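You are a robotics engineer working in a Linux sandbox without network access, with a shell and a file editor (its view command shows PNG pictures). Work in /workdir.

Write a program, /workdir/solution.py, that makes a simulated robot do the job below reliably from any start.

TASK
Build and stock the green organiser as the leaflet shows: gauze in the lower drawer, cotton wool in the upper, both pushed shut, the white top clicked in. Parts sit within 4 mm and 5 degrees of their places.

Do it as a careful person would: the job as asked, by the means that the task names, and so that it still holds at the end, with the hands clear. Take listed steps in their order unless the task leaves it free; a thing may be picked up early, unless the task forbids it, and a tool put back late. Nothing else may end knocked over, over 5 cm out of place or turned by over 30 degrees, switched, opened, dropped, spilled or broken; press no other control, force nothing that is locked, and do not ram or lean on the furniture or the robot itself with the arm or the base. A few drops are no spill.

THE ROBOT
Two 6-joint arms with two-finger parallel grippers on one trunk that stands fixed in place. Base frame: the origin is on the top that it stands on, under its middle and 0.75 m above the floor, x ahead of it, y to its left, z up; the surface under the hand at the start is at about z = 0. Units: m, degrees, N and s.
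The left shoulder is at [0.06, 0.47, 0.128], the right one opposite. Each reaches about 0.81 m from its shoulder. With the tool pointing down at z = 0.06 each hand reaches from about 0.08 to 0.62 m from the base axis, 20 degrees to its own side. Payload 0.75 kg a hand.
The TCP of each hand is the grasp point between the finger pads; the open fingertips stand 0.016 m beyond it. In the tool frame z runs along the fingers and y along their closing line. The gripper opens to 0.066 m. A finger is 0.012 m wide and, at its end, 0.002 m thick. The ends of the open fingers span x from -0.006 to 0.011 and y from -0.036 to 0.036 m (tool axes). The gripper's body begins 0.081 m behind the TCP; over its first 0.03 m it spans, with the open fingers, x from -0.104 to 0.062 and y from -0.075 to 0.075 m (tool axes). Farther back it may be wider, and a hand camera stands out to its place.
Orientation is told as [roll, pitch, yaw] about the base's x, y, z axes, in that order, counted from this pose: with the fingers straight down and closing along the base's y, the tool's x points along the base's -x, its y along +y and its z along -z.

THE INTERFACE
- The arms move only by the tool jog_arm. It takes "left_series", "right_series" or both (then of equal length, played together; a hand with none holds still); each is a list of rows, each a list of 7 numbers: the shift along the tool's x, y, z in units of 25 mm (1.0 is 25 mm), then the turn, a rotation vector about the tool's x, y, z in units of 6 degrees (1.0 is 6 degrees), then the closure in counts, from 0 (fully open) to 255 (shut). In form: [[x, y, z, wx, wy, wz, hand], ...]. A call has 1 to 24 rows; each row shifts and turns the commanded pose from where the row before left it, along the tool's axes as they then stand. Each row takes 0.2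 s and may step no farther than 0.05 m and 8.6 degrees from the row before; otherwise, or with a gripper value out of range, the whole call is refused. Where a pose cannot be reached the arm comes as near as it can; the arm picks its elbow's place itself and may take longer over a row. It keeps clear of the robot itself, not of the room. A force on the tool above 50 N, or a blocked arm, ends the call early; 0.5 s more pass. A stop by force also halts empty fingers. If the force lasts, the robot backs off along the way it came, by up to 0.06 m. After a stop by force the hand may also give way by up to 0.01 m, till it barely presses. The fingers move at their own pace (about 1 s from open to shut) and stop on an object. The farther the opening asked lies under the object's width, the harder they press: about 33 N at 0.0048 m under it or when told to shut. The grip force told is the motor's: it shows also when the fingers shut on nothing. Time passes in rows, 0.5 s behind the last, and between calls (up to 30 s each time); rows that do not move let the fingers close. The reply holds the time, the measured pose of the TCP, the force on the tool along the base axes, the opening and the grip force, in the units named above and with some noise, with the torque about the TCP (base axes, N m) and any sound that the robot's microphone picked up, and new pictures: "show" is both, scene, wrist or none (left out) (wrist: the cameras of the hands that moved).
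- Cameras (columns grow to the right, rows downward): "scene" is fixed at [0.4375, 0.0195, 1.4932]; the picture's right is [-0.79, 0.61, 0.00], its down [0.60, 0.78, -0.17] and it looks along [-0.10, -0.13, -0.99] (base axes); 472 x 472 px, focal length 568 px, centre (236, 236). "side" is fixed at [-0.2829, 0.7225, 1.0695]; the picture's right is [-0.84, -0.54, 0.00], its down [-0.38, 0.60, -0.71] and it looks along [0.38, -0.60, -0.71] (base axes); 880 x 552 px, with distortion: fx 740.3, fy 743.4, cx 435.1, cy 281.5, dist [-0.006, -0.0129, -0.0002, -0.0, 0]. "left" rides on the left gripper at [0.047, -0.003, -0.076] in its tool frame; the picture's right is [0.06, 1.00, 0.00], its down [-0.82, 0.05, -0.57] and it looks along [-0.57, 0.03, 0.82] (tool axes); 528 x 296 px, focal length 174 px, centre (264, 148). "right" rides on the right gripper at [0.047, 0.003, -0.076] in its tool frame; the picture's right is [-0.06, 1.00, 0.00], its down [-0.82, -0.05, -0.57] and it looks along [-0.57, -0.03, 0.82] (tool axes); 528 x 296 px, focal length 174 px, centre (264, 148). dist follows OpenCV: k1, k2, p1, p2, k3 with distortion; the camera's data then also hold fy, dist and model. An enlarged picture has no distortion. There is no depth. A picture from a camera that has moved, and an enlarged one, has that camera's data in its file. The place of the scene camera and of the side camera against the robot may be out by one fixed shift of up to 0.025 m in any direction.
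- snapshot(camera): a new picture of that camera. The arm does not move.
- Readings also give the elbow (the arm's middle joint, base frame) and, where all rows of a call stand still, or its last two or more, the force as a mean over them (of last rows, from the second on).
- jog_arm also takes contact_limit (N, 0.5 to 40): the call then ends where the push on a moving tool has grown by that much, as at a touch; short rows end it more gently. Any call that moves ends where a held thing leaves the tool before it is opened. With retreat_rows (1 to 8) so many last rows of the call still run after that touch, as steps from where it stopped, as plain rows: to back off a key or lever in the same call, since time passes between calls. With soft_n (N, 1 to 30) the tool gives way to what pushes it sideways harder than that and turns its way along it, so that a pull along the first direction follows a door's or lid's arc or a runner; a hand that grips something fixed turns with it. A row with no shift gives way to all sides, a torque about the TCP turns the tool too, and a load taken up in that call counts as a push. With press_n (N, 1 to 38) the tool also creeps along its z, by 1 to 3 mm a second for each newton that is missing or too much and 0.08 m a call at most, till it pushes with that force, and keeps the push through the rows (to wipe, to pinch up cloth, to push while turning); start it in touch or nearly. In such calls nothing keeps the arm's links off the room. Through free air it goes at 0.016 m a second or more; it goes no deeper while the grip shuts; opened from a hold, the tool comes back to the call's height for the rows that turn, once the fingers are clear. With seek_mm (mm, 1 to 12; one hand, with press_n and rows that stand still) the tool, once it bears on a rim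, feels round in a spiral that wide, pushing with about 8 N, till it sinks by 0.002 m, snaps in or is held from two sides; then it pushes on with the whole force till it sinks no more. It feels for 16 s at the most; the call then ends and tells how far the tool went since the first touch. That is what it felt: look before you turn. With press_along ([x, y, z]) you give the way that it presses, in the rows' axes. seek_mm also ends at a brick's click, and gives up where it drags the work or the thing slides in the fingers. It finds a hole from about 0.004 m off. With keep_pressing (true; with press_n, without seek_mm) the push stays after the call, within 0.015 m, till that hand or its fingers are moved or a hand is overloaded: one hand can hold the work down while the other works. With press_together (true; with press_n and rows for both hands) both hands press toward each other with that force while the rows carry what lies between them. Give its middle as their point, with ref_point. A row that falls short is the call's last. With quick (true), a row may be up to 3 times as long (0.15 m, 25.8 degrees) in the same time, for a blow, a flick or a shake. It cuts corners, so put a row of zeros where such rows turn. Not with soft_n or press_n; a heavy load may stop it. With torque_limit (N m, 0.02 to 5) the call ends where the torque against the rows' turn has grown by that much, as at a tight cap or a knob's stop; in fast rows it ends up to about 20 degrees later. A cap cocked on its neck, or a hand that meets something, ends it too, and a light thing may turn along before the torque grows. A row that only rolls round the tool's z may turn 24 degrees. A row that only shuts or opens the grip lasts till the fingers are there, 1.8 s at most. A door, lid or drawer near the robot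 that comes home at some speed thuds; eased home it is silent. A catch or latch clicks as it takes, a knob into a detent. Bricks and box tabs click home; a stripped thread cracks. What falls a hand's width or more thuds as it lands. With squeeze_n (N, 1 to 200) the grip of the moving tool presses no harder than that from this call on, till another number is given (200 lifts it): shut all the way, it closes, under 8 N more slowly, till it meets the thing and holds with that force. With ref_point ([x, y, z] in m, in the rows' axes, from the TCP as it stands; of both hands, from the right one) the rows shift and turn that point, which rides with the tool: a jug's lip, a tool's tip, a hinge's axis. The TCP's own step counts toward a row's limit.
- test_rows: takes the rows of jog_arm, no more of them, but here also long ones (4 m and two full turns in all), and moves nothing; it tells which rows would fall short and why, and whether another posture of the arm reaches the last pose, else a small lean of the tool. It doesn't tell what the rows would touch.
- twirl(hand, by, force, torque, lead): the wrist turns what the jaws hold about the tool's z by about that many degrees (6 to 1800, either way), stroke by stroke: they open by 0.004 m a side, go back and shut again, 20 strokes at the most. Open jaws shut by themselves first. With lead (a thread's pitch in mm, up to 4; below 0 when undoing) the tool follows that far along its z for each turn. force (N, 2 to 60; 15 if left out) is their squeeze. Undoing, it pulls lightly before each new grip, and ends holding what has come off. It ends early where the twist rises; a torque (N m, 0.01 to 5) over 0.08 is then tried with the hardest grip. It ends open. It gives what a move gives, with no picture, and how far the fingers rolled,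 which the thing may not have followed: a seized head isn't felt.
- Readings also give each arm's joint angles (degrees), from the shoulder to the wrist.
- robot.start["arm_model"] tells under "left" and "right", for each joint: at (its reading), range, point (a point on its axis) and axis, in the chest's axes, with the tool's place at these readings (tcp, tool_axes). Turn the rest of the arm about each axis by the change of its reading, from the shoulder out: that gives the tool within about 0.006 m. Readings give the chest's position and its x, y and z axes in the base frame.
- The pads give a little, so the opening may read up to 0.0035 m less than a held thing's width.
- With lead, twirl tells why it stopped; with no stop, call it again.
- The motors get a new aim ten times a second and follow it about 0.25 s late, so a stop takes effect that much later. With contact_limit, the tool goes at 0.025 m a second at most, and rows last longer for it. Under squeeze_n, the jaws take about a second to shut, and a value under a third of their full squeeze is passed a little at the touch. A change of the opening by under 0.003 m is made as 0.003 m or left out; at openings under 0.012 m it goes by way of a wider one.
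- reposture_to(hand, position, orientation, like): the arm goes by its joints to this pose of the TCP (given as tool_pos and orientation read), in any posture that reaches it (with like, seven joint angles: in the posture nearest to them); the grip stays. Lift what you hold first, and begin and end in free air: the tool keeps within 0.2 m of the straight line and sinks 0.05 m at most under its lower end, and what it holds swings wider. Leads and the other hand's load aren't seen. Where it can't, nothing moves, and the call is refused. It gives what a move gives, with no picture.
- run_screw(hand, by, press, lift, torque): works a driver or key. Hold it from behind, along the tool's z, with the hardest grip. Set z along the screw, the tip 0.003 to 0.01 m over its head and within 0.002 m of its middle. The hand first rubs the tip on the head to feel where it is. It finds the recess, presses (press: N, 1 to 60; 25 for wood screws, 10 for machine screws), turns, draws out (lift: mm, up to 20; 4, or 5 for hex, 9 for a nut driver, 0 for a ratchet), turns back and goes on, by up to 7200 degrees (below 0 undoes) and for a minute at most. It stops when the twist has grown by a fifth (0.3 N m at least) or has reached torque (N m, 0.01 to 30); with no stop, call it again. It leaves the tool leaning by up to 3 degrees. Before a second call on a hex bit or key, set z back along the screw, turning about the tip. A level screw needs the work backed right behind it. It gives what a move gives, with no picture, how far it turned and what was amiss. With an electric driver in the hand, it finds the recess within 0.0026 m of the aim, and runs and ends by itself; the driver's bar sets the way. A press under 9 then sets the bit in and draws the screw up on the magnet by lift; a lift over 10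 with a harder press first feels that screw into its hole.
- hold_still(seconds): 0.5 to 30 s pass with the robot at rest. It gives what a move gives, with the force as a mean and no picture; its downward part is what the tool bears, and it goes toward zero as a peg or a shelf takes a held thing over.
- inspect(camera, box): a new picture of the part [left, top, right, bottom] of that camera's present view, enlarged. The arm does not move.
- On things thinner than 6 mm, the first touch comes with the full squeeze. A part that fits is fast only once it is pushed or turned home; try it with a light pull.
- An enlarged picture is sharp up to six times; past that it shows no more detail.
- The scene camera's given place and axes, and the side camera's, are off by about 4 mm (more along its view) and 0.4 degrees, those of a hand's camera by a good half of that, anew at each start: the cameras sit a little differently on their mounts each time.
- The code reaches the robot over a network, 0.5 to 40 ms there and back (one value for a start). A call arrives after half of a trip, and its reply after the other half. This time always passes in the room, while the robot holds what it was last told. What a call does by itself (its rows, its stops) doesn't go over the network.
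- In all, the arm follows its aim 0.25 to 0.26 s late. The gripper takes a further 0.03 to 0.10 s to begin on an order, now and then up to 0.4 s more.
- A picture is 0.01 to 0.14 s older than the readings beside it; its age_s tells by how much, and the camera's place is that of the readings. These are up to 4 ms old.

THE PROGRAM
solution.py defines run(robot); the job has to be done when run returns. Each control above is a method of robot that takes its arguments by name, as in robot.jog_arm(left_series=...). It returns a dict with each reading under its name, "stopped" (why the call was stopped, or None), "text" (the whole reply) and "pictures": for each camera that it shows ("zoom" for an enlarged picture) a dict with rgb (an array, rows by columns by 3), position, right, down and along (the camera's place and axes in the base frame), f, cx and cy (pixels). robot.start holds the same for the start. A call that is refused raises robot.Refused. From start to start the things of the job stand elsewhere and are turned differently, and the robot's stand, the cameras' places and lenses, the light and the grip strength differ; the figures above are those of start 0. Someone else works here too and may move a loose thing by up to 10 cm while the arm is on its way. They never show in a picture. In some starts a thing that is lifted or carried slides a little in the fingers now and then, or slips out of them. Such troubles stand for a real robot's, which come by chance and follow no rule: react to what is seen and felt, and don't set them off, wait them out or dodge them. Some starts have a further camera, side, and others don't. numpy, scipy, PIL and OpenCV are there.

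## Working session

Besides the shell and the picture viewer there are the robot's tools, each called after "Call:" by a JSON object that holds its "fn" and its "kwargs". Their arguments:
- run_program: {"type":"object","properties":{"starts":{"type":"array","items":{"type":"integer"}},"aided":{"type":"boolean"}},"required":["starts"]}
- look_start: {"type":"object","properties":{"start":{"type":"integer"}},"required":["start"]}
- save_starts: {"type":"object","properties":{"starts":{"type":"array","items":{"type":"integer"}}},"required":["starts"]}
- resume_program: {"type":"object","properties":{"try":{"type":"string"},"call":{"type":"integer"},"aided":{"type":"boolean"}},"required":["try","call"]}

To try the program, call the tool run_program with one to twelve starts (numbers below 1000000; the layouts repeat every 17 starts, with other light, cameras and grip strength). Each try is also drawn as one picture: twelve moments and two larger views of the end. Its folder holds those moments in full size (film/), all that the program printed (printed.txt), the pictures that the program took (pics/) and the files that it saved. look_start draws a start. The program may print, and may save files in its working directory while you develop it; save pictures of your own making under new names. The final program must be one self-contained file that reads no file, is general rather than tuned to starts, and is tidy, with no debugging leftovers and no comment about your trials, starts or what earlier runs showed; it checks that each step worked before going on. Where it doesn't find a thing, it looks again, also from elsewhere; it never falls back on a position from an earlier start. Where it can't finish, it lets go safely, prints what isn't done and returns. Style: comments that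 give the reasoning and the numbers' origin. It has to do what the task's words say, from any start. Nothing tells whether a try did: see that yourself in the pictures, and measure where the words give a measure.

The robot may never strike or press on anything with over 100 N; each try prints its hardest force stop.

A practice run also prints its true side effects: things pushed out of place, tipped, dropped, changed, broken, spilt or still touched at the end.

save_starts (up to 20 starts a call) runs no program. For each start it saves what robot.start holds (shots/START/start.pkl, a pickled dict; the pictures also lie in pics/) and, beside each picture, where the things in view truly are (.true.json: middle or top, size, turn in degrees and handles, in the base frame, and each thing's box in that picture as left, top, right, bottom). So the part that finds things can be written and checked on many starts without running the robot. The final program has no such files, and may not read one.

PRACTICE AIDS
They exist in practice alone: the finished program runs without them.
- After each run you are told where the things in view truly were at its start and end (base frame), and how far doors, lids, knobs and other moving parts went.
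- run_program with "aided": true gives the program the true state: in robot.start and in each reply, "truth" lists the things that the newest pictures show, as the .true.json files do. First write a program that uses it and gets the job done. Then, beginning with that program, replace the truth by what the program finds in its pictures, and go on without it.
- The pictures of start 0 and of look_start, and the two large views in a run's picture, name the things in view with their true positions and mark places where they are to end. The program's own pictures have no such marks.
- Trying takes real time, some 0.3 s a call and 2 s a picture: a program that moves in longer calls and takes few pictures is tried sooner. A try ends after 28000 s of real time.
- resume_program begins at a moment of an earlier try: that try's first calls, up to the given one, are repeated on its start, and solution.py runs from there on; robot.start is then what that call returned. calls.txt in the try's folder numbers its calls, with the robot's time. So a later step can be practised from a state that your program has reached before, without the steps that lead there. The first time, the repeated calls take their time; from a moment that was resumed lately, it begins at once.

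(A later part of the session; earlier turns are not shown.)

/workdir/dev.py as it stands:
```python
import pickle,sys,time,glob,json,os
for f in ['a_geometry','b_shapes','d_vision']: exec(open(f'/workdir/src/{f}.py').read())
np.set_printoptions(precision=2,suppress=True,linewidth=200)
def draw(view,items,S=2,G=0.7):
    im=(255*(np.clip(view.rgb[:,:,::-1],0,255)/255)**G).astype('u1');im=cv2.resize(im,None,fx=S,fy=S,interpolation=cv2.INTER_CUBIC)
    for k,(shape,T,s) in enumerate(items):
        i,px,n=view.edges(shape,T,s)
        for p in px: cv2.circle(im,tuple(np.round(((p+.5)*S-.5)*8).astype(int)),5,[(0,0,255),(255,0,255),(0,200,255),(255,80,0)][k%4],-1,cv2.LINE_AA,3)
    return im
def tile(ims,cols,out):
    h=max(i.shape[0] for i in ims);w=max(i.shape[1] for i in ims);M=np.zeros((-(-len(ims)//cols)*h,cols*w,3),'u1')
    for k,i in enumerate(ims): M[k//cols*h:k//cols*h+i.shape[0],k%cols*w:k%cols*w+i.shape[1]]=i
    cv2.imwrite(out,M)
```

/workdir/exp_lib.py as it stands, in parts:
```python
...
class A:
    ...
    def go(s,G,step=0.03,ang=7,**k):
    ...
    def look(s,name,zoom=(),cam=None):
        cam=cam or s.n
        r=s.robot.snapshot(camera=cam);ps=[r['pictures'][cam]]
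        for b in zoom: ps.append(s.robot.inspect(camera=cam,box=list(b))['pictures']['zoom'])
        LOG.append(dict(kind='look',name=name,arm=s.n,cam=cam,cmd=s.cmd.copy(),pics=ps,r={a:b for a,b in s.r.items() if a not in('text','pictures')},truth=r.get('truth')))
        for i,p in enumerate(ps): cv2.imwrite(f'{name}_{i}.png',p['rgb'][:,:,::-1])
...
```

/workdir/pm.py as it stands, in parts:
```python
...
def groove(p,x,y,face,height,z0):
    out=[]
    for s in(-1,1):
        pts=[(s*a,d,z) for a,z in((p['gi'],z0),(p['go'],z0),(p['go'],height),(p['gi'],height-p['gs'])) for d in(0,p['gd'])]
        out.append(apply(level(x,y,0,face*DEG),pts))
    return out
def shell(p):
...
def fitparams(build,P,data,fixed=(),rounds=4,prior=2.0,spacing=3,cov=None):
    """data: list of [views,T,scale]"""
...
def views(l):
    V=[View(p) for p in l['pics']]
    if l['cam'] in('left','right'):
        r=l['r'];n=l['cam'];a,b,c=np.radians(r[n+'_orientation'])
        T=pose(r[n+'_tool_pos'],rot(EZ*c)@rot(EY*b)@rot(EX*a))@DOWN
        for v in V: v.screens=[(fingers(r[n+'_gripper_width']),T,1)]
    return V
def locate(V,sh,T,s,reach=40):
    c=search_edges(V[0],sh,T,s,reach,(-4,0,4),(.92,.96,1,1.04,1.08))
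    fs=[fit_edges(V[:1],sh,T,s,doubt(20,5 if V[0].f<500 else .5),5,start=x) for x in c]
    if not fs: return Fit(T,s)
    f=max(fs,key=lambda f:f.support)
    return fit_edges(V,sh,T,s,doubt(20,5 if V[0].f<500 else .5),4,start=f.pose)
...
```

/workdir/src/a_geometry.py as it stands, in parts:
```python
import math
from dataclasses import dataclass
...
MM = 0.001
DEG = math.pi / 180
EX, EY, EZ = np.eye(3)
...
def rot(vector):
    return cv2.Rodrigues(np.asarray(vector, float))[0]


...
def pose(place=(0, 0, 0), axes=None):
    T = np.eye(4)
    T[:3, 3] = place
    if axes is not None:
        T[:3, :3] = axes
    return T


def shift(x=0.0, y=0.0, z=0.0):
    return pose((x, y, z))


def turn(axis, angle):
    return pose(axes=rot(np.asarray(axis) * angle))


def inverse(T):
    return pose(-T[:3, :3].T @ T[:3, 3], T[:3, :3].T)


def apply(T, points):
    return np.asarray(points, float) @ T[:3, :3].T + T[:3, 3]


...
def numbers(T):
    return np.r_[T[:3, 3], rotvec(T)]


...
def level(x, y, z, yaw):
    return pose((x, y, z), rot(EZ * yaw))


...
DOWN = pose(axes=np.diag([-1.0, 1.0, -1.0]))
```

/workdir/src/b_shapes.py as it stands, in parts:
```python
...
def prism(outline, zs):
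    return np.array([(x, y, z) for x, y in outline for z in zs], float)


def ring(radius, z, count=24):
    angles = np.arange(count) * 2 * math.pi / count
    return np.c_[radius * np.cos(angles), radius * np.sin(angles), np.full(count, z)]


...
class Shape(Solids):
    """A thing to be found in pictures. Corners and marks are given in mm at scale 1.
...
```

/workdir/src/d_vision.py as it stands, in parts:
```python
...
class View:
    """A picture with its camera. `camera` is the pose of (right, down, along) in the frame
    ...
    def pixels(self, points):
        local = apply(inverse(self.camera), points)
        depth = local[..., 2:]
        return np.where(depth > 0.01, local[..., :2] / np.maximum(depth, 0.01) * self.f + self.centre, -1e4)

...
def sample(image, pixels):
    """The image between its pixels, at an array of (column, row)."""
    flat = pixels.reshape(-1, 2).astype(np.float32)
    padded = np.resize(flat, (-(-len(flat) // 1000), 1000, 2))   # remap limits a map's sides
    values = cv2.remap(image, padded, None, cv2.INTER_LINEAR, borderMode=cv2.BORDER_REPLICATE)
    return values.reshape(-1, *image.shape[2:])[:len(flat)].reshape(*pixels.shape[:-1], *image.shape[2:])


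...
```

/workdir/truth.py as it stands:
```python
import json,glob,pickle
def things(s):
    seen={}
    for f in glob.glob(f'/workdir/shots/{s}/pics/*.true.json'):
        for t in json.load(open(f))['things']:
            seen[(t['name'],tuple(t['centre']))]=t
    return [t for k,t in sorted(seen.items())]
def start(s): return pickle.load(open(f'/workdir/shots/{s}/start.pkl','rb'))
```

View /workdir/v/a.png

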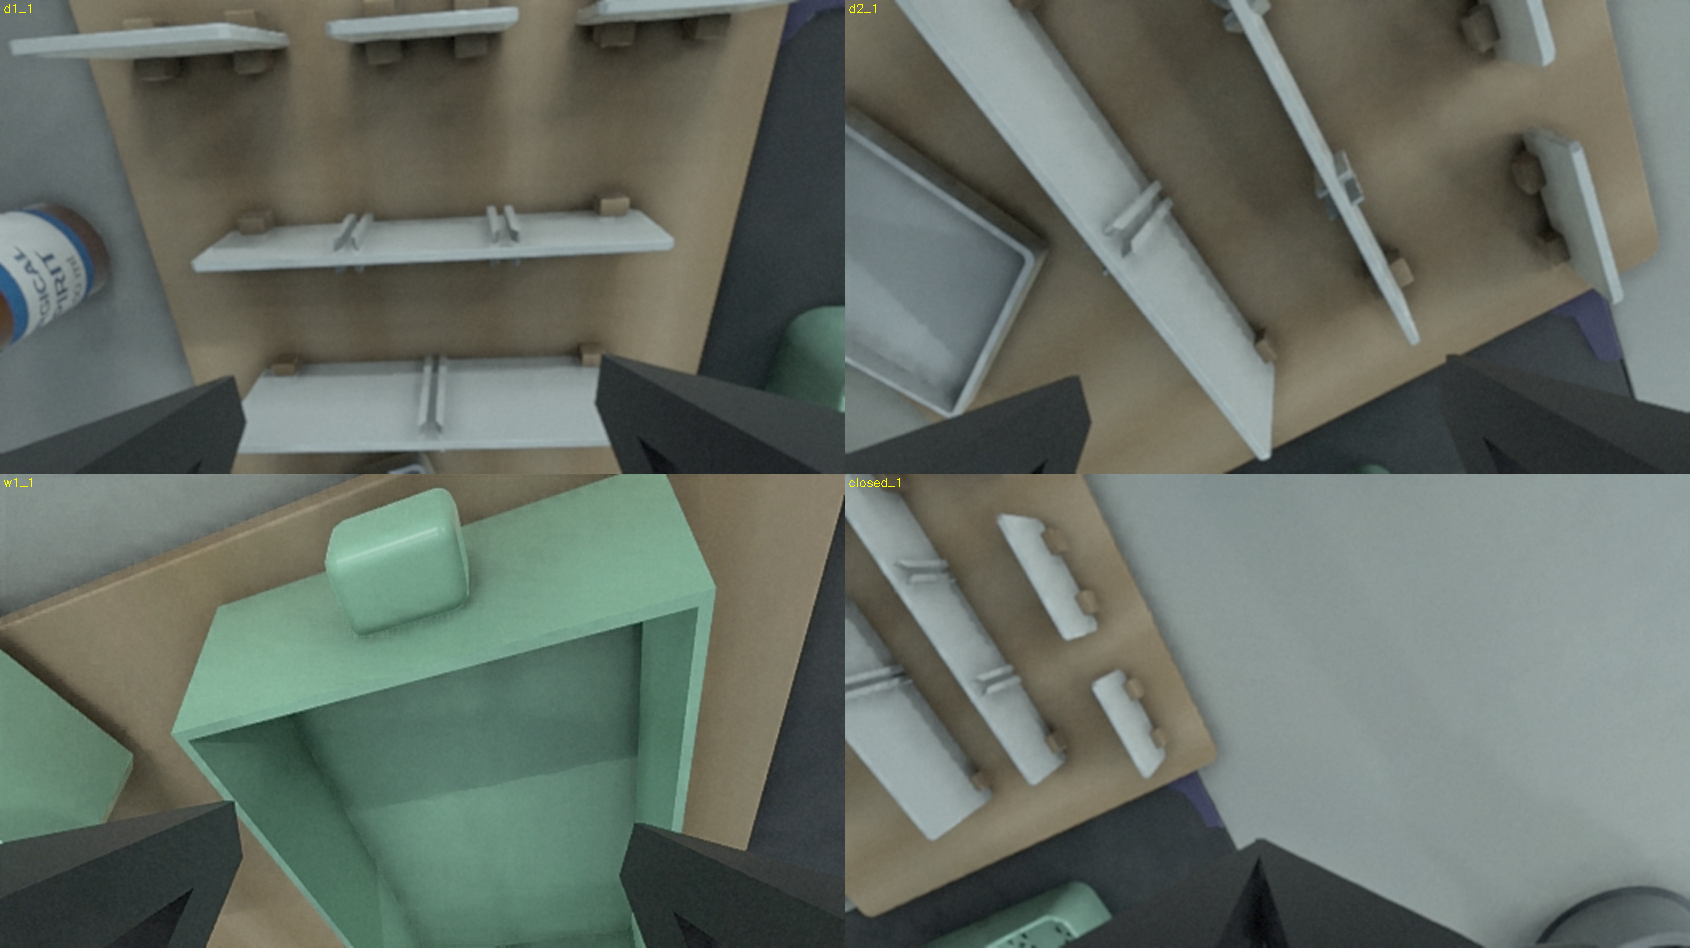

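```bash
cd /workdir && cat > pm2.py <<'EOF'
from pm import *
from truth import things,start
D={}
for s in range(17):
    T=things(s);sh=[t for t in T if 'shell' in t['name']][0];b=[t for t in T if t['name']=='divider board']
    k=np.dot(sh['size'],[240,152,100])/np.dot([240,152,100],[240,152,100])
    if b:
        B=level(*b[0]['centre'][:2],b[0]['foot_top_z'][0],b[0]['yaw']*DEG)
        for t in T:
            if t['name'].endswith('divider'):
                p=apply(inverse(B),t['centre'])/k;p[2]-=t['size'][2]/2/k;D.setdefault((t['name'],round(p[0]/60)),[]).append(p)
for n,v in D.items(): print(n,np.mean(v,0),np.std(v,0))
LOG={l['name']:l for l in pickle.load(open('runs/008_start1/log.pkl','rb')) if l['kind']=='look'}
def drawer(p):
    X,Y,H,w,c,fl=p['X'],p['Y'],p['H'],p['w'],p['c'],p['fl']
    S=[prism([(-X,-Y),(X,-Y),(X,Y-p['cy']),(X-c,Y),(-X+c,Y),(-X,Y-p['cy'])],(0,fl)),box((-X,X),(-Y,-Y+p['wf']),(fl,H)),box((-X+c,X-c),(Y-w,Y),(fl,H))]
    for s in(-1,1):
        S+=[box((s*X,s*(X-w)),(-Y+p['wf'],Y-p['cy']),(fl,H)),prism([(s*X,Y-p['cy']),(s*(X-w),Y-p['cy']),(s*(X-c),Y-w),(s*(X-c),Y)],(fl,H))]
    S.append(box((-p['kx'],p['kx']),(-Y-p['ky'],-Y),(p['k0'],p['k1'])))
    return S,[]
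DP=dict(X=41.85,Y=74.5,H=39.2,w=2,wf=2.4,c=2.5,cy=2.5,fl=2,kx=11,ky=12,k0=15,k1=25)
def divider(L,H,ribs,rh,p):
    t=p['t'];f=p['f'];fh=p['fh']
    S=[np.vstack([box((-L,L),(-t,t),(fh,H)),box((-L+p['fx'],L-p['fx']),(-f,f),(0,))])]
    for x in ribs:
        for s in(0,180): S+=groove(p,x,t if s==0 else -t,s,rh,p['r0'])
    return S
def board(p):
    z=p['bz'];S=[box((-p['bx'],p['bx']),(-p['by'],p['by']),(0,z))]
    for (x,y,L,H,ribs,rh,px) in[(0,p['y0'],p['L0'],p['H0'],[0],p['rh0'],p['p0']),(0,p['y1'],p['L0'],p['H1'],[-p['xd'],p['xd']],p['rh1'],p['p0']),(p['xs'],p['y2'],p['L2'],p['H2'],[],0,p['p2']),(0,p['y2'],p['L3'],p['H3'],[],0,p['p3']),(-p['xs'],p['y2'],p['L3'],p['H3'],[],0,p['p3'])]:
        S+=[np.array(c)+(x,y,z) for c in divider(L,H,ribs,rh,p)]
        for a in(-1,1):
            for b in(-1,1): S.append(box((x+a*px-p['pw'],x+a*px+p['pw']),(y+b*p['pi'],y+b*p['po']),(z,p['pz'])))
    return S,[]
BP=dict(t=1.4,f=.5,fh=9,fx=1.5,r0=9,gi=1.6,go=4.15,gd=3.55,gs=4,bz=8.3,bx=106.85,by=140.9,y0=-4.5,y1=-59,y2=-113.5,xs=68,L0=72.45,H0=65.6,H1=43.6,L2=26.1,H2=59.9,L3=23.95,H3=40.1,rh0=60,rh1=38,xd=24.3,p0=60,p2=13,p3=12,pw=4,pi=1.9,po=7,pz=20.85)
def top(p):
    X,Y,H,w,fl,c=p['X'],p['Y'],p['H'],p['w'],p['fl'],p['c']
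    S=[np.vstack([box((-X,X),(-Y,Y),(fl,)),box((-X+c,X-c),(-Y+c,Y-c),(0,))]),box((-X+w,X-w),(-p['r'],p['r']),(fl,p['rh']))]
    for s in(-1,1): S+=[box((-X,X),(s*Y,s*(Y-w)),(fl,H)),box((s*X,s*(X-w)),(-Y+w,Y-w),(fl,H))]
    return S,[]
TP=dict(X=42.3,Y=72.55,H=16.4,w=2.4,fl=2.5,c=.3,r=1.5,rh=15)
ims=[]
for build,P,W,names,fx in[(drawer,DP,level(.268,.237,.0072,-91*DEG)@shift(0,.006),['w0','w1','s7','s8','scene_w','side_w'],()),(board,BP,level(.331,-.334,-.0015,-90*DEG),['d0','d1','d2','closed','scene_d','side_d'],('f','pi')),(top,TP,level(.434,-.397,.007,-160*DEG),['d0','t0','s2','s3','scene_t'],('X','Y','H'))]:
    sh=Shape(build(P)[0],'x');data=[]
    for n in names:
        V=views(LOG[n]);f=locate(V,sh,pose((.011,.01,.008))@W if '_' in n else W,1.016,40);x=numbers(inverse(W)@f.pose)
        print(n,round(f.match,2),round(f.support),x[:3]*1000,x[3:]/DEG);data.append([V,f.pose,1.016])
    P,sh=fitparams(build,P,data,fixed=fx,prior=1)
    ims+=[draw(data[i][0][-1],[(sh,data[i][1],1.016)],440/data[i][0][-1].size[1]) for i in(1,-1)]
tile(ims,2,'v/a.png')
ims=[]
for n,ax in(('g1',1),('g3',0)):
    l=LOG[n];v=View(l['pics'][0]);r=l['r'];a,b,c=np.radians(r['left_orientation']);T=pose(r['left_tool_pos'],rot(EZ*c)@rot(EY*b)@rot(EX*a))@DOWN
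    print(n,apply(inverse(T),v.camera[:3,3]),r['left_joint angles'])
    zs,us=np.meshgrid(np.arange(-200,50,.4),np.arange(130,-130,-.4));Pt=np.zeros(zs.shape+(3,));Pt[...,2]=zs;Pt[...,ax]=us
    im=sample(v.rgb[:,:,::-1].copy(),v.pixels(apply(T,Pt*MM)+[.005,0,0]));im=(255*(im/255)**.5).astype('u1');im[25::50]//=2;im[:,::50]//=2;ims.append(im)
tile(ims,2,'v/b.png')
EOF
python3 pm2.py
```

```text
('low long divider', 0) [  0.01 -58.97   8.15] [0.34 0.33 0.58]
('low short divider', 0) [  -1.54 -113.62    8.31] [0.47 0.43 0.32]
('low short divider', -1) [ -68.75 -113.87    8.31] [0.56 0.31 0.32]
('tall long divider', 0) [-0.01 -5.15  8.26] [0.28 0.74 0.21]
('tall short divider', 1) [  66.46 -113.73    8.26] [0.71 0.69 0.21]
w0 0.85 355 [-11.22  -2.22   4.28] [-0.22  1.99  1.38]
w1 0.55 246 [-10.65   2.63   2.48] [1.1  0.84 1.47]
s7 0.82 357 [-10.93  -0.54   6.57] [1.15 2.1  2.01]
s8 0.75 220 [-8.2   1.95  3.6 ] [1.26 0.61 1.8 ]
scene_w 0.76 338 [-7.4   9.82 12.35] [ 0.52  0.3  -0.06]
side_w 0.72 324 [-12.89  10.45   4.47] [ 0.21 -0.22 -0.09]
X=42.02(0.22) Y=74.65(0.39) H=38.35(0.25) w=1.93(0.03) wf=1.90(0.06) c=3.35(0.14) cy=3.92(0.35) fl=1.04(0.20) kx=9.48(0.08) ky=11.89(0.11) k0=14.46(0.32) k1=26.24(0.28)
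match [0.88 0.76 0.83 0.8  0.86 0.85]
d0 0.5 567 [-18.22  -3.88  -3.45] [-0.79  3.07  0.81]
d1 0.47 606 [-11.55  -4.07  -2.24] [-1.12  3.26 -0.05]
d2 0.48 464 [-13.17  -6.15  -3.9 ] [-1.21  3.52 -0.31]
closed 0.42 421 [-12.66 -20.67 -13.13] [-3.47  1.47  0.93]
scene_d 0.36 380 [-6.05 14.51  7.58] [ 0.51 -0.89  0.64]
side_d 0.41 577 [-4.53 16.94 -6.9 ] [ 0.22 -0.45  0.51]
t=1.44(0.01) fh=1.42(0.14) fx=1.53(1.00) r0=5.69(0.34) gi=1.59(0.04) go=4.17(0.04) gd=3.73(0.04) gs=3.41(0.34) bz=4.60(0.12) bx=107.06(0.32) by=141.14(0.42) y0=-4.72(0.09) y1=-58.94(0.19) y2=-113.58(0.34) xs=68.81(0.21) L0=72.36(0.22) H0=63.96(0.22) H1=43.75(0.19) L2=27.42(0.16) H2=59.69(0.28) L3=23.74(0.10) H3=40.17(0.19) rh0=60.38(0.31) rh1=39.96(0.23) xd=24.40(0.08) p0=61.56(0.19) p2=13.60(0.12) p3=12.99(0.07) pw=4.47(0.04) po=6.95(0.04) pz=17.46(0.14)
match [0.59 0.58 0.59 0.5  0.49 0.55]
d0 0.59 144 [ -2.22 -17.39  -8.07] [-1.98  0.47 -0.08]
t0 0.68 323 [ -2.85 -10.79  -3.61] [-3.39 -0.35 -0.6 ]
s2 0.47 64 [ -0.21  13.8  -37.24] [ 1.03 -0.7   1.76]
s3 0.55 71 [  2.8   10.69 -27.98] [ 1.58 -0.43  1.44]
scene_t 0.62 289 [-15.75  -2.45  12.48] [0.46 0.94 0.03]
w=2.51(0.05) fl=4.94(0.30) c=1.36(0.12) r=1.84(0.05) rh=17.41(0.19)
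match [0.68 0.77 0.52 0.61 0.8 ]
g1 [-0.81 -0.14 -0.33] [73.5, -10.7, 0.0, 113.9, -52.7, 17.2, 52.0]
g3 [-0.13  0.81 -0.33] [73.6, -10.5, 0.0, 114.1, -53.1, 16.7, -38.3]
```

View /workdir/v/a.png

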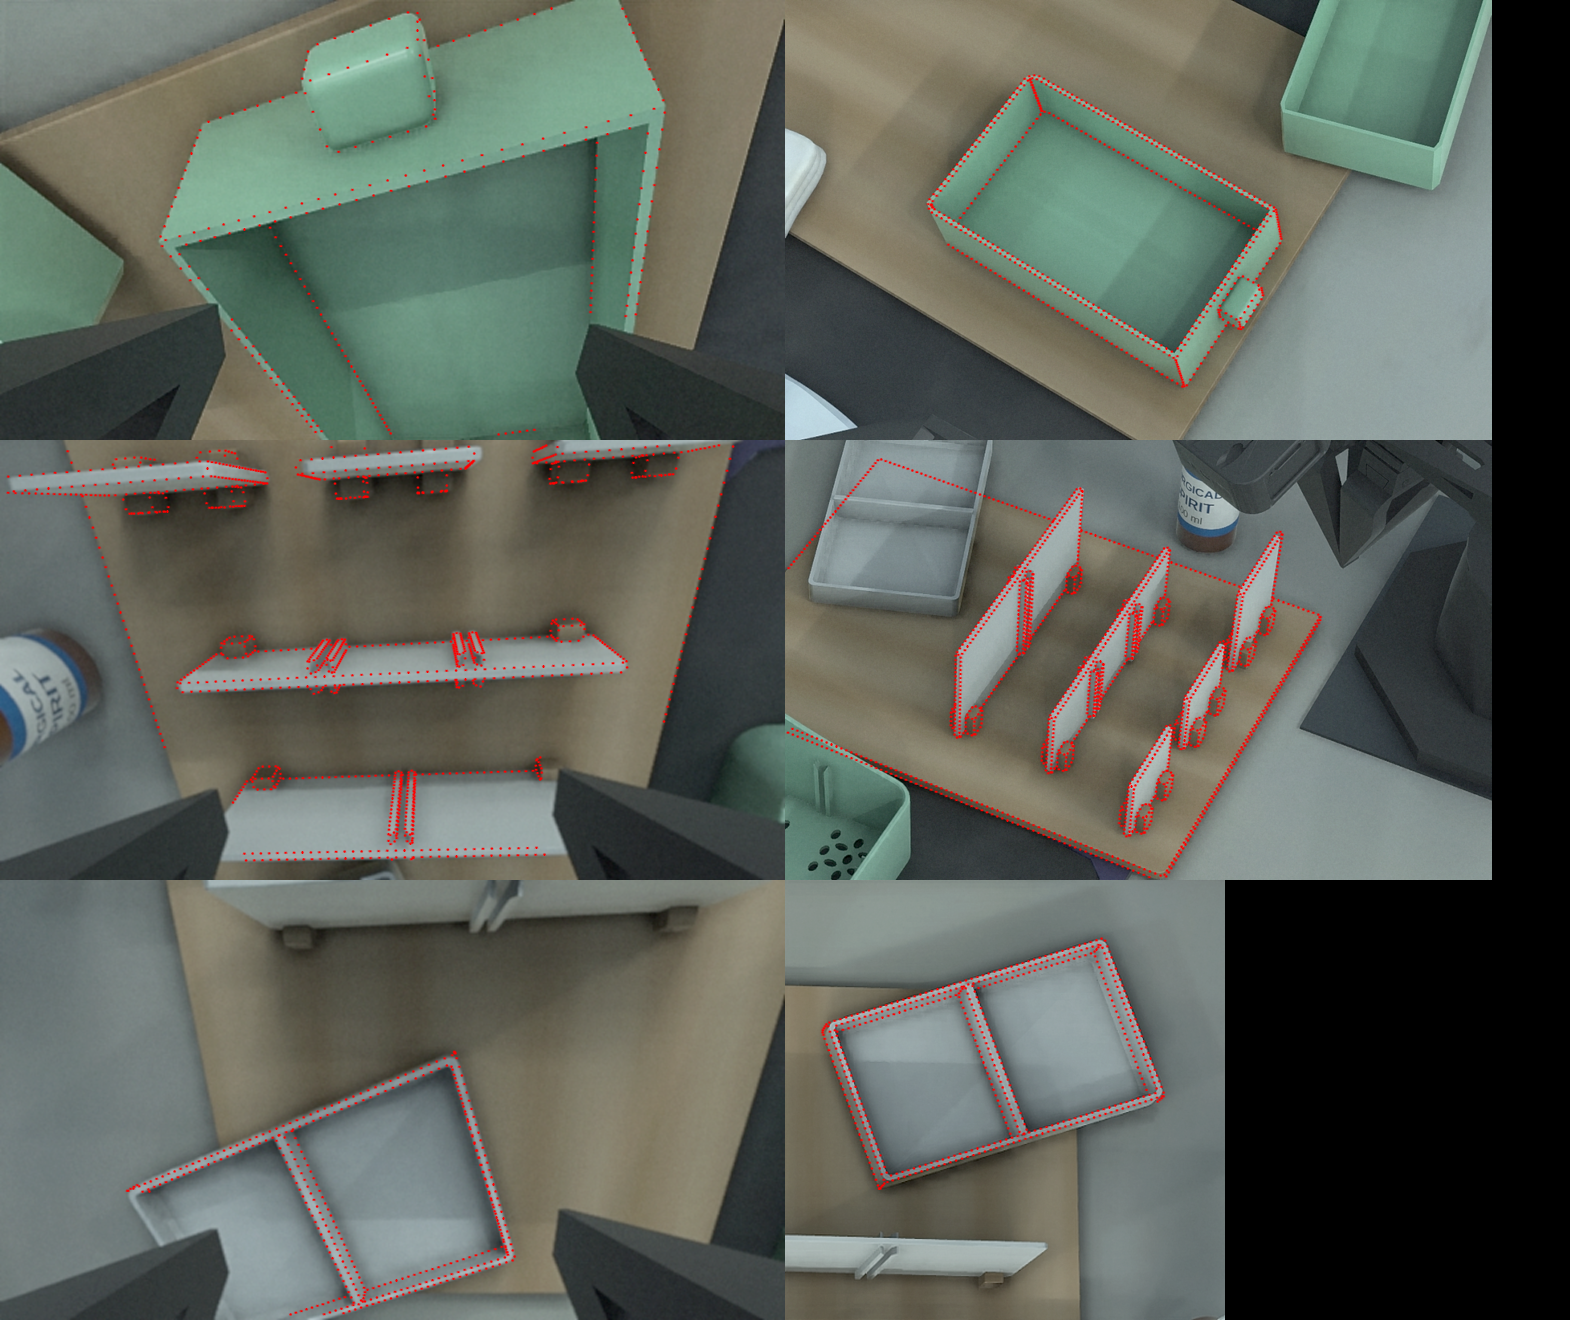

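View /workdir/v/b.png

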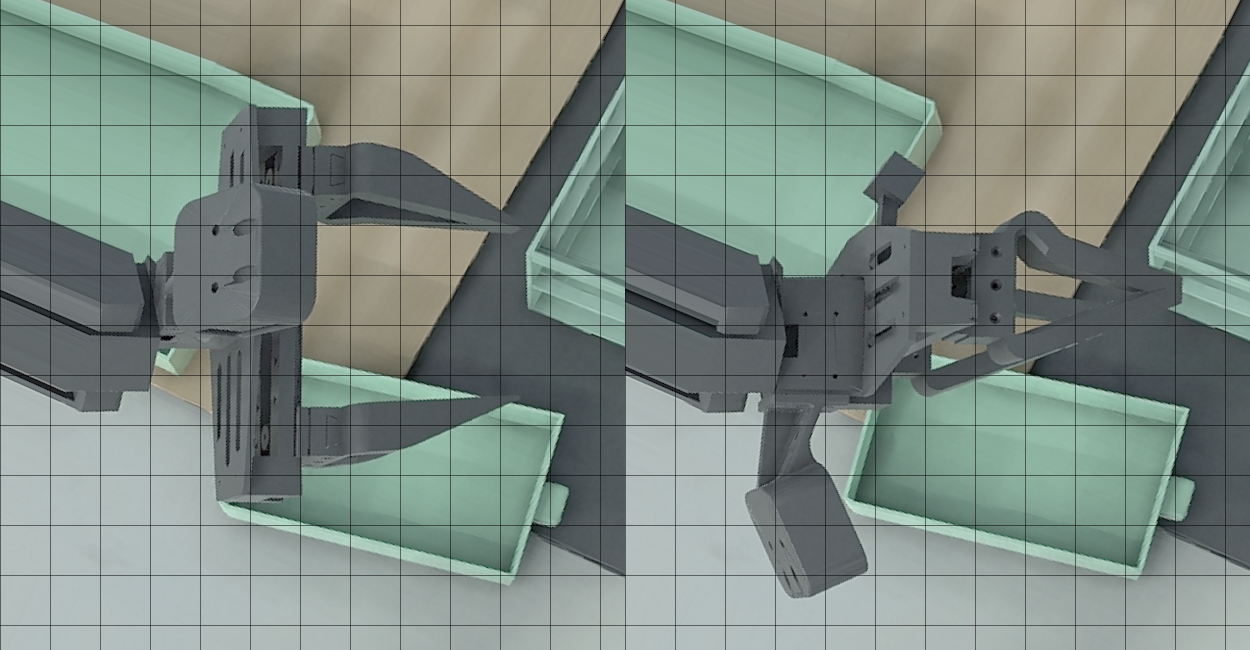

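```bash
cd /workdir && cat > src/c_models.py <<'EOF'


# --------------------------------------------------------------------------------------
# The kit. Lengths are mm, measured from enlarged pictures and given for a shell 240 mm wide;
# the whole kit comes in one common scale, which is found from the shell.
# Shell frame: x to the right as seen from the drawers' side, y to the back, z up from its foot.
# --------------------------------------------------------------------------------------

FLOOR, RIM = 2.2, 99.6
INSIDE_Y = 73.4                          # inner faces of the front and back walls
BAY_LEFT, BAY_RIGHT = -117.4, -31.3      # inner faces of the drawers' bay
BAY_X = (BAY_LEFT + BAY_RIGHT) / 2
RAIL, LEDGE = 46.0, 91.5                 # what the upper drawer and the top rest on
TRAY_LEFT, TRAY_RIGHT = -28.8, 117.4     # inner faces of the part that takes the dividers
TRAY_X = (TRAY_LEFT + TRAY_RIGHT) / 2
LOW_Y, TALL_Y = -23.0, 18.9              # grooves of the long dividers
THIRD = 24.35                            # grooves of the low short dividers, from the tray's middle
PLATE = 1.42                             # half a divider's thickness
DRAWER_X, DRAWER_Y, DRAWER_Z = 41.9, 74.7, 39.0
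TOP_X, TOP_Y, TOP_Z = 42.3, 72.55, 16.4


def groove(x, y, facing, foot, height):
    """Two ribs with flared tops, standing out from a wall; facing 0 is toward +y."""
    section = ((1.7, foot), (4.15, foot), (4.15, height), (1.7, height - 4))
    return [apply(level(x, y, 0, facing * DEG), [(side * u, v, z) for u, z in section for v in (0, 3.6)])
            for side in (-1, 1)]


def floor_holes():
    """The tray's floor has patches of oval holes, lying and standing by turns."""
    patches = [(k * 48.45, -48.75, 2, 2) for k in (-1, 0, 1)] + [(0, -2.05, 9, 1)] + [(k * 37.3, 47.45, 4, 1) for k in (-1, 1)]
    marks = []
    for x, y, columns, rows in patches:
        for i, j in itertools.product(range(2 * columns + 1), range(2 * rows + 1)):
            if (i + j) % 2 == 0:
                a, b, phase = (2.0, 3.15, 0) if j % 2 else (3.15, 2.0, math.pi / 2)
                for angle in phase + np.arange(6) * math.pi / 3:
                    c, s = math.cos(angle), math.sin(angle)
                    point = (TRAY_X + x + (i - columns) * 6.01 + a * c, y + (j - rows) * 6.71 + b * s, FLOOR)
                    marks.append([point, (-a * s, b * c, 0), (b * c, a * s, 0)])
    return marks


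def make_shell():
    def corner(radius, k):   # the rounded front right corner
        return 108.5 + radius * math.sin(k * math.pi / 8), -64.5 - radius * math.cos(k * math.pi / 8)

    bay, front_height = (BAY_LEFT, BAY_RIGHT), 42.5
    solids = [prism([(-120, -76), (-120, 76), (120, 76)] + [corner(11.5, k) for k in range(5)], (0, FLOOR)),
              box((-120, BAY_LEFT), (-76, INSIDE_Y), (FLOOR, RIM)),
              box((BAY_RIGHT, TRAY_LEFT), (-76, INSIDE_Y), (FLOOR, RIM)),
              box((-120, 120), (INSIDE_Y, 76), (FLOOR, RIM)),
              box(bay, (-76, -INSIDE_Y), (90.4, RIM)),
              box(bay, (-76, -68.6), (RAIL - 2, RAIL)),
              box((TRAY_LEFT, 108.5), (-76, -INSIDE_Y), (FLOOR, front_height))]
    solids += [prism([corner(r, j) for r in (8.9, 11.5) for j in (k, k + 1)], (FLOOR, front_height)) for k in range(4)]
    for xs in ((BAY_LEFT, BAY_LEFT + 6.5), (BAY_RIGHT - 6.5, BAY_RIGHT)):
        solids += [box(xs, (-INSIDE_Y, INSIDE_Y), (LEDGE - 2, LEDGE)), box(xs, (-68.6, INSIDE_Y), (RAIL - 2, RAIL))]
    ys = np.linspace(-64.5, INSIDE_Y, 7)   # the right wall sweeps up toward the back
    zs = np.polyval(np.polyfit([-64.5, -40, 0, 40, INSIDE_Y], [front_height, 49.9, 61.6, 79.3, RIM], 4), ys)
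    solids += [[(x, ys[j], z) for x in (TRAY_RIGHT, 120) for j in (k, k + 1) for z in (FLOOR, zs[j])] for k in range(6)]
    for y, height in ((LOW_Y, 40), (TALL_Y, 60)):
        solids += groove(TRAY_LEFT, y, -90, FLOOR, height) + groove(TRAY_RIGHT, y, 90, FLOOR, height)
    solids += groove(TRAY_X, INSIDE_Y, 180, FLOOR, 56.7)
    solids += groove(TRAY_X - THIRD, -INSIDE_Y, 0, FLOOR, 37.3) + groove(TRAY_X + THIRD, -INSIDE_Y, 0, FLOOR, 37.3)
    return Shape(solids, "green", floor_holes())


def divider_solids(length, height, grooves=()):
    """A plate along x on its tapered foot, with grooves on both faces."""
    half = length / 2
    solids = [np.vstack([box((-half, half), (-PLATE, PLATE), (6, height)), box((1 - half, half - 1), (-0.7, 0.7), (0,))])]
    for x in grooves:
        solids += groove(x, PLATE, 0, 6, height - 4) + groove(x, -PLATE, 180, 6, height - 4)
    return solids


def make_drawer():
    x, y, heights = DRAWER_X, DRAWER_Y, (1.8, DRAWER_Z)
    solids = [prism([(-x, -y), (x, -y), (x, y - 3.8), (x - 3.3, y), (3.3 - x, y), (-x, y - 3.8)], (0, 1.8)),
              box((-x, x), (-y, 1.9 - y), heights), box((3.3 - x, x - 3.3), (y - 1.9, y), heights),
              box((-9.5, 9.5), (-y - 12, -y), (14.7, 26.5))]
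    for side in (-1, 1):
        solids += [box((side * x, side * (x - 1.9)), (1.9 - y, y - 3.8), heights),
                   prism([(side * (x - u), y - v) for u, v in ((0, 3.8), (1.9, 3.8), (3.3, 1.9), (3.3, 0))], heights)]
    return Shape(solids, "green")


def make_top():
    x, y, wall, heights = TOP_X, TOP_Y, 2.5, (3, TOP_Z)
    solids = [np.vstack([box((-x, x), (-y, y), (3,)), box((1 - x, x - 1), (1 - y, y - 1), (0,))]),
              box((wall - x, x - wall), (-1.7, 1.7), heights)]
    for side in (-1, 1):
        solids += [box((-x, x), (side * y, side * (y - wall)), heights),
                   box((side * x, side * (x - wall)), (wall - y, y - wall), heights)]
    return Shape(solids, "white")


def make_bottle():
    def paint(x, y, z):
        return "white" if z > 94 else "brown" if z > 64 or z < 8 else "blue" if z > 54 or z < 16 else "any"

    return Shape([np.vstack([ring(17.2, 0), ring(17.2, 76), ring(14, 84), ring(8.5, 92)]),
                  np.vstack([ring(10.8, 92), ring(10.8, 110.2)])], paint, spacing=2.5)


def make_cotton():
    outline = [(sx * x, sy * y) for sx in (-1, 1) for sy in (-1, 1) for x, y in ((23, 42), (20.5, 49), (13, 52))]
    return Shape([prism(outline, (0, 23))], "white")


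SHELL, DRAWER, TOP, BOTTLE, COTTON = make_shell(), make_drawer(), make_top(), make_bottle(), make_cotton()
GAUZE = Shape([box((-24.5, 24.5), (-52.75, 52.75), (0, 19.9))], lambda x, y, z: "blue" if z < 19.8 else "label")


@dataclass
class Divider:
    name: str
    length: float
    height: float
    grooves: tuple
    racked: tuple        # its place on the board on which the dividers come
    seat: tuple          # x, y and turn (degrees) in the shell
    mouth: float         # height of the higher of the two grooves that take it

    def __post_init__(self):
        self.solids = divider_solids(self.length, self.height, self.grooves)
        self.shape = Shape(self.solids, "white", spacing=2)


FRONT_ROW, BACK_ROW = (LOW_Y - PLATE - INSIDE_Y) / 2, (TALL_Y + PLATE + INSIDE_Y) / 2
DIVIDERS = [Divider("tall long divider", 144.9, 65.6, (0,), (0, -4.8), (TRAY_X, TALL_Y, 0), 60),
            Divider("low long divider", 144.9, 43.6, (-THIRD, THIRD), (0, -59), (TRAY_X, LOW_Y, 0), 40),
            Divider("left short divider", 47.9, 40.1, (), (-68.7, -113.7), (TRAY_X - THIRD, FRONT_ROW, 90), 42),
            Divider("right short divider", 47.9, 40.1, (), (-1.5, -113.7), (TRAY_X + THIRD, FRONT_ROW, 90), 42),
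            Divider("tall short divider", 52.2, 59.9, (), (66.5, -113.7), (TRAY_X, BACK_ROW, 90), 64)]
BOARD = 8.3              # thickness of the boards on which the parts are laid out
RACK = Shape([box((-106.9, 106.9), (-141, 141), (0, BOARD))]
             + [solid + (*d.racked, BOARD) for d in DIVIDERS for solid in d.solids],
             lambda x, y, z: "white" if z > BOARD + 0.1 else "wood" if y < 20 else "any")
EOF
sed -i 's/^import math$/import itertools\nimport math/' src/a_geometry.py; sed -i "s/'b_shapes','d_vision'/'b_shapes','c_models','d_vision'/" dev.py
cat > e.py <<'EOF'
def main(robot):
    R=A(robot,'right');L=A(robot,'left');rng=np.random.default_rng(1)
    R.go(P(.28,-.2,.22,30,0))
    for i in range(26):
        yaw=rng.uniform(-40,130);T=P(0,0,0,40,rng.uniform(-30,10),rng.uniform(-20,20))@turn(EZ,(40-yaw)*DEG)
        d=rng.uniform(.13,.19);T[:3,3]=np.array([.37,-.11,0.02])-apply(T,[-0.0,rng.uniform(-.04,.04),d]);T[2,3]=max(T[2,3],.15)
        R.go(T);R.look(f'c{i:02d}')
    T=P(.38,-.12,.15,90,0);R.go(T);R.look('f00')
    k=1
    for ax in range(3):
        for s in (1,1,-1,-1,-1,-1,1,1):
            T=T@pose(np.eye(3)[ax]*s*.003);R.go(T);R.look(f'f{k:02d}');k+=1
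    for s in (1,1,-1,-1,-1,-1,1,1):
        T=T@turn(EZ,s*1.5*DEG);R.go(T);R.look(f'f{k:02d}');k+=1
    for g in (60,120,180,220,240,255):
        R.g=g;R.go(T);R.look(f'g{g:03d}');print(g,R.r['right_gripper_width'],R.r['right_grip_force'],R.r['time'])
EOF
cat src/a_geometry.py exp_lib.py e.py > solution.py
```

```text
(no output)
```

Call:
{"fn": "run_program", "kwargs": {"starts": [1,18]}}

```text
start 1: the program ran to its end; ended at 87 s after 131 calls; force stops 2, the hardest at 50 N; side effects: none; picture: runs/009_start1/film.png
truly, at the start (base frame, m): green organiser shell middle [0.387, -0.067, 0.049], turned -89.0 degrees; tall long divider middle [0.326, -0.334, 0.04], turned -90.0 degrees; low long divider middle [0.271, -0.334, 0.029], turned -90.0 degrees; tall short divider middle [0.216, -0.402, 0.037], turned -90.0 degrees; low short divider middle [0.215, -0.264, 0.027], turned -90.0 degrees; low short divider middle [0.216, -0.333, 0.027], turned -90.0 degrees; surgical spirit bottle middle [0.277, -0.481, 0.055], turned 156.0 degrees; green drawer middle [0.268, 0.237, 0.027], turned -91.0 degrees; green drawer middle [0.2, 0.066, 0.025], turned 13.0 degrees; gauze pack middle [0.514, 0.144, 0.017], turned -59.0 degrees; folded cotton wool middle [0.446, 0.326, 0.017], turned 2.0 degrees; organiser top middle [0.434, -0.397, 0.015], turned -160.0 degrees; binder clip middle [0.277, -0.483, 0.396], turned -9.0 degrees; binder clip jaw middle [0.276, -0.49, 0.404], turned to -0.0 degrees (shut 0.0, open 40.0); white plastic pouch middle [0.314, 0.447, 0.005]; muscle gel tube middle [0.338, -0.565, 0.443], turned -179.0 degrees
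truly, at the end (base frame, m): green organiser shell middle [0.387, -0.067, 0.049], turned -89.0 degrees; tall long divider middle [0.326, -0.334, 0.04], turned -90.0 degrees; low long divider middle [0.271, -0.334, 0.029], turned -90.0 degrees; tall short divider middle [0.216, -0.402, 0.037], turned -90.0 degrees; low short divider middle [0.215, -0.264, 0.027], turned -90.0 degrees; low short divider middle [0.216, -0.333, 0.027], turned -90.0 degrees; surgical spirit bottle middle [0.277, -0.481, 0.055], turned 156.0 degrees; green drawer middle [0.268, 0.237, 0.027], turned -91.0 degrees; green drawer middle [0.2, 0.066, 0.025], turned 13.0 degrees; gauze pack middle [0.514, 0.144, 0.017], turned -59.0 degrees; folded cotton wool middle [0.446, 0.326, 0.017], turned 2.0 degrees; organiser top middle [0.434, -0.397, 0.015], turned -160.0 degrees; white plastic pouch middle [0.314, 0.447, 0.005]; divider board middle [0.331, -0.334, 0.009], turned -90.0 degrees; organiser leaflet middle [0.638, -0.241, 0.132], turned -87.0 degrees; drawer board middle [0.364, 0.2, 0.003], turned -91.0 degrees
truly, parts that move: binder clip jaw turns from 0 (shut) to 40 (open) degrees: -0 at the start, -0 to -0 on the way, -0 at the end

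start 18: the program ran to its end; ended at 90 s after 131 calls; force stops 3, the hardest at 50 N; side effects: none; picture: runs/009_start18/film.png
truly, at the start (base frame, m): green organiser shell middle [0.387, -0.067, 0.049], turned -89.0 degrees; tall long divider middle [0.326, -0.334, 0.04], turned -90.0 degrees; low long divider middle [0.271, -0.334, 0.029], turned -90.0 degrees; tall short divider middle [0.216, -0.402, 0.037], turned -90.0 degrees; low short divider middle [0.215, -0.264, 0.027], turned -90.0 degrees; low short divider middle [0.216, -0.333, 0.027], turned -90.0 degrees; surgical spirit bottle middle [0.277, -0.481, 0.055], turned 156.0 degrees; green drawer middle [0.268, 0.237, 0.027], turned -91.0 degrees; green drawer middle [0.2, 0.066, 0.025], turned 13.0 degrees; gauze pack middle [0.514, 0.144, 0.017], turned -59.0 degrees; folded cotton wool middle [0.446, 0.326, 0.017], turned 2.0 degrees; organiser top middle [0.434, -0.397, 0.015], turned -160.0 degrees; binder clip middle [0.277, -0.483, 0.396], turned -9.0 degrees; white plastic pouch middle [0.314, 0.447, 0.005]; divider board middle [0.331, -0.334, 0.009], turned -90.0 degrees; clear tape middle [0.314, 0.381, 0.008]
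truly, at the end (base frame, m): green organiser shell middle [0.387, -0.067, 0.049], turned -89.0 degrees; tall long divider middle [0.326, -0.334, 0.04], turned -90.0 degrees; low long divider middle [0.271, -0.334, 0.029], turned -90.0 degrees; tall short divider middle [0.216, -0.402, 0.037], turned -90.0 degrees; low short divider middle [0.215, -0.264, 0.027], turned -90.0 degrees; low short divider middle [0.216, -0.333, 0.027], turned -90.0 degrees; surgical spirit bottle middle [0.277, -0.481, 0.055], turned 156.0 degrees; green drawer middle [0.268, 0.237, 0.027], turned -91.0 degrees; green drawer middle [0.2, 0.066, 0.025], turned 13.0 degrees; gauze pack middle [0.514, 0.144, 0.017], turned -59.0 degrees; folded cotton wool middle [0.446, 0.326, 0.017], turned 2.0 degrees; organiser top middle [0.434, -0.397, 0.015], turned -160.0 degrees; divider board middle [0.331, -0.334, 0.009], turned -90.0 degrees; organiser leaflet middle [0.639, -0.241, 0.132], turned -87.0 degrees; white plastic pouch middle [0.314, 0.447, 0.005]; clear tape middle [0.314, 0.381, 0.008]
```

```bash
cd /workdir; ls runs | tail -2; grep -v '^$' runs/*_start18/printed.txt; cat > an2.py <<'EOF'
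from pm import *
W=level(.387,-.067,-.0015,-89*DEG)
for run in sorted(glob.glob('runs/*'))[-2:]:
    out=[]
    for l in pickle.load(open(run+'/log.pkl','rb')):
        if l['kind']!='look' or l['name'][0]=='g': continue
        V=views(l);f=locate(V,SHELL,W,1.016,30);r=l['r'];a,b,c=np.radians(r['right_orientation']);T=pose(r['right_tool_pos'],rot(EZ*c)@rot(EY*b)@rot(EX*a))@DOWN
        out.append(dict(name=l['name'],match=f.match,cam=V[0].camera,tool=T,cmd=l['cmd'],q=r['right_joint angles'],F=r['right_ft_force'],seen=inverse(V[0].camera)@f.pose,cov=f.covariance))
    print(np.array([o['match'] for o in out]));pickle.dump(out,open(run+'/fits.pkl','wb'))
EOF
python3 an2.py
```

```text
009_start1
009_start18
STOP stopped in row 4 (right hand): the arm was blocked (upper arm on something outside); the commanded pose is now the measured one
STOP stopped in row 3 (right hand): the arm was blocked; the commanded pose is now the measured one
STOP stopped in row 3 (right hand): the force on the tool passed its limit at 50 N (the readings are from after the stop); the commanded pose is now the measured one
STOP stopped in row 3 (right hand): the force on the tool passed its limit at 50 N (the readings are from after the stop); the commanded pose is now the measured one
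STOP stopped in row 4 (right hand): the force on the tool passed its limit at 50 N (the readings are from after the stop); the commanded pose is now the measured one
60 0.05 0.0 85.1
120 0.035 0.1 86.1
180 0.019 0.0 87.1
220 0.01 0.0 88.1
240 0.004 0.1 89.1
255 0.0 25.6 89.9
[0.62 0.65 0.61 0.59 0.64 0.66 0.66 0.65 0.69 0.68 0.61 0.66 0.65 0.68 0.66 0.63 0.67 0.64 0.6  0.67 0.69 0.61 0.57 0.6  0.67 0.6  0.67 0.66 0.67 0.67 0.66 0.66 0.65 0.65 0.66 0.65 0.67 0.66 0.65
 0.65 0.66 0.65 0.66 0.65 0.64 0.64 0.66 0.65 0.65 0.66 0.66 0.65 0.67 0.65 0.66 0.66 0.66 0.65 0.66]
[0.77 0.79 0.73 0.73 0.79 0.78 0.79 0.76 0.8  0.82 0.75 0.78 0.78 0.79 0.79 0.81 0.78 0.74 0.74 0.81 0.8  0.75 0.73 0.75 0.8  0.75 0.79 0.77 0.78 0.78 0.78 0.79 0.79 0.79 0.78 0.78 0.79 0.78 0.79
 0.78 0.79 0.79 0.79 0.78 0.79 0.79 0.79 0.78 0.78 0.78 0.79 0.79 0.79 0.79 0.78 0.79 0.78 0.79 0.78]
```

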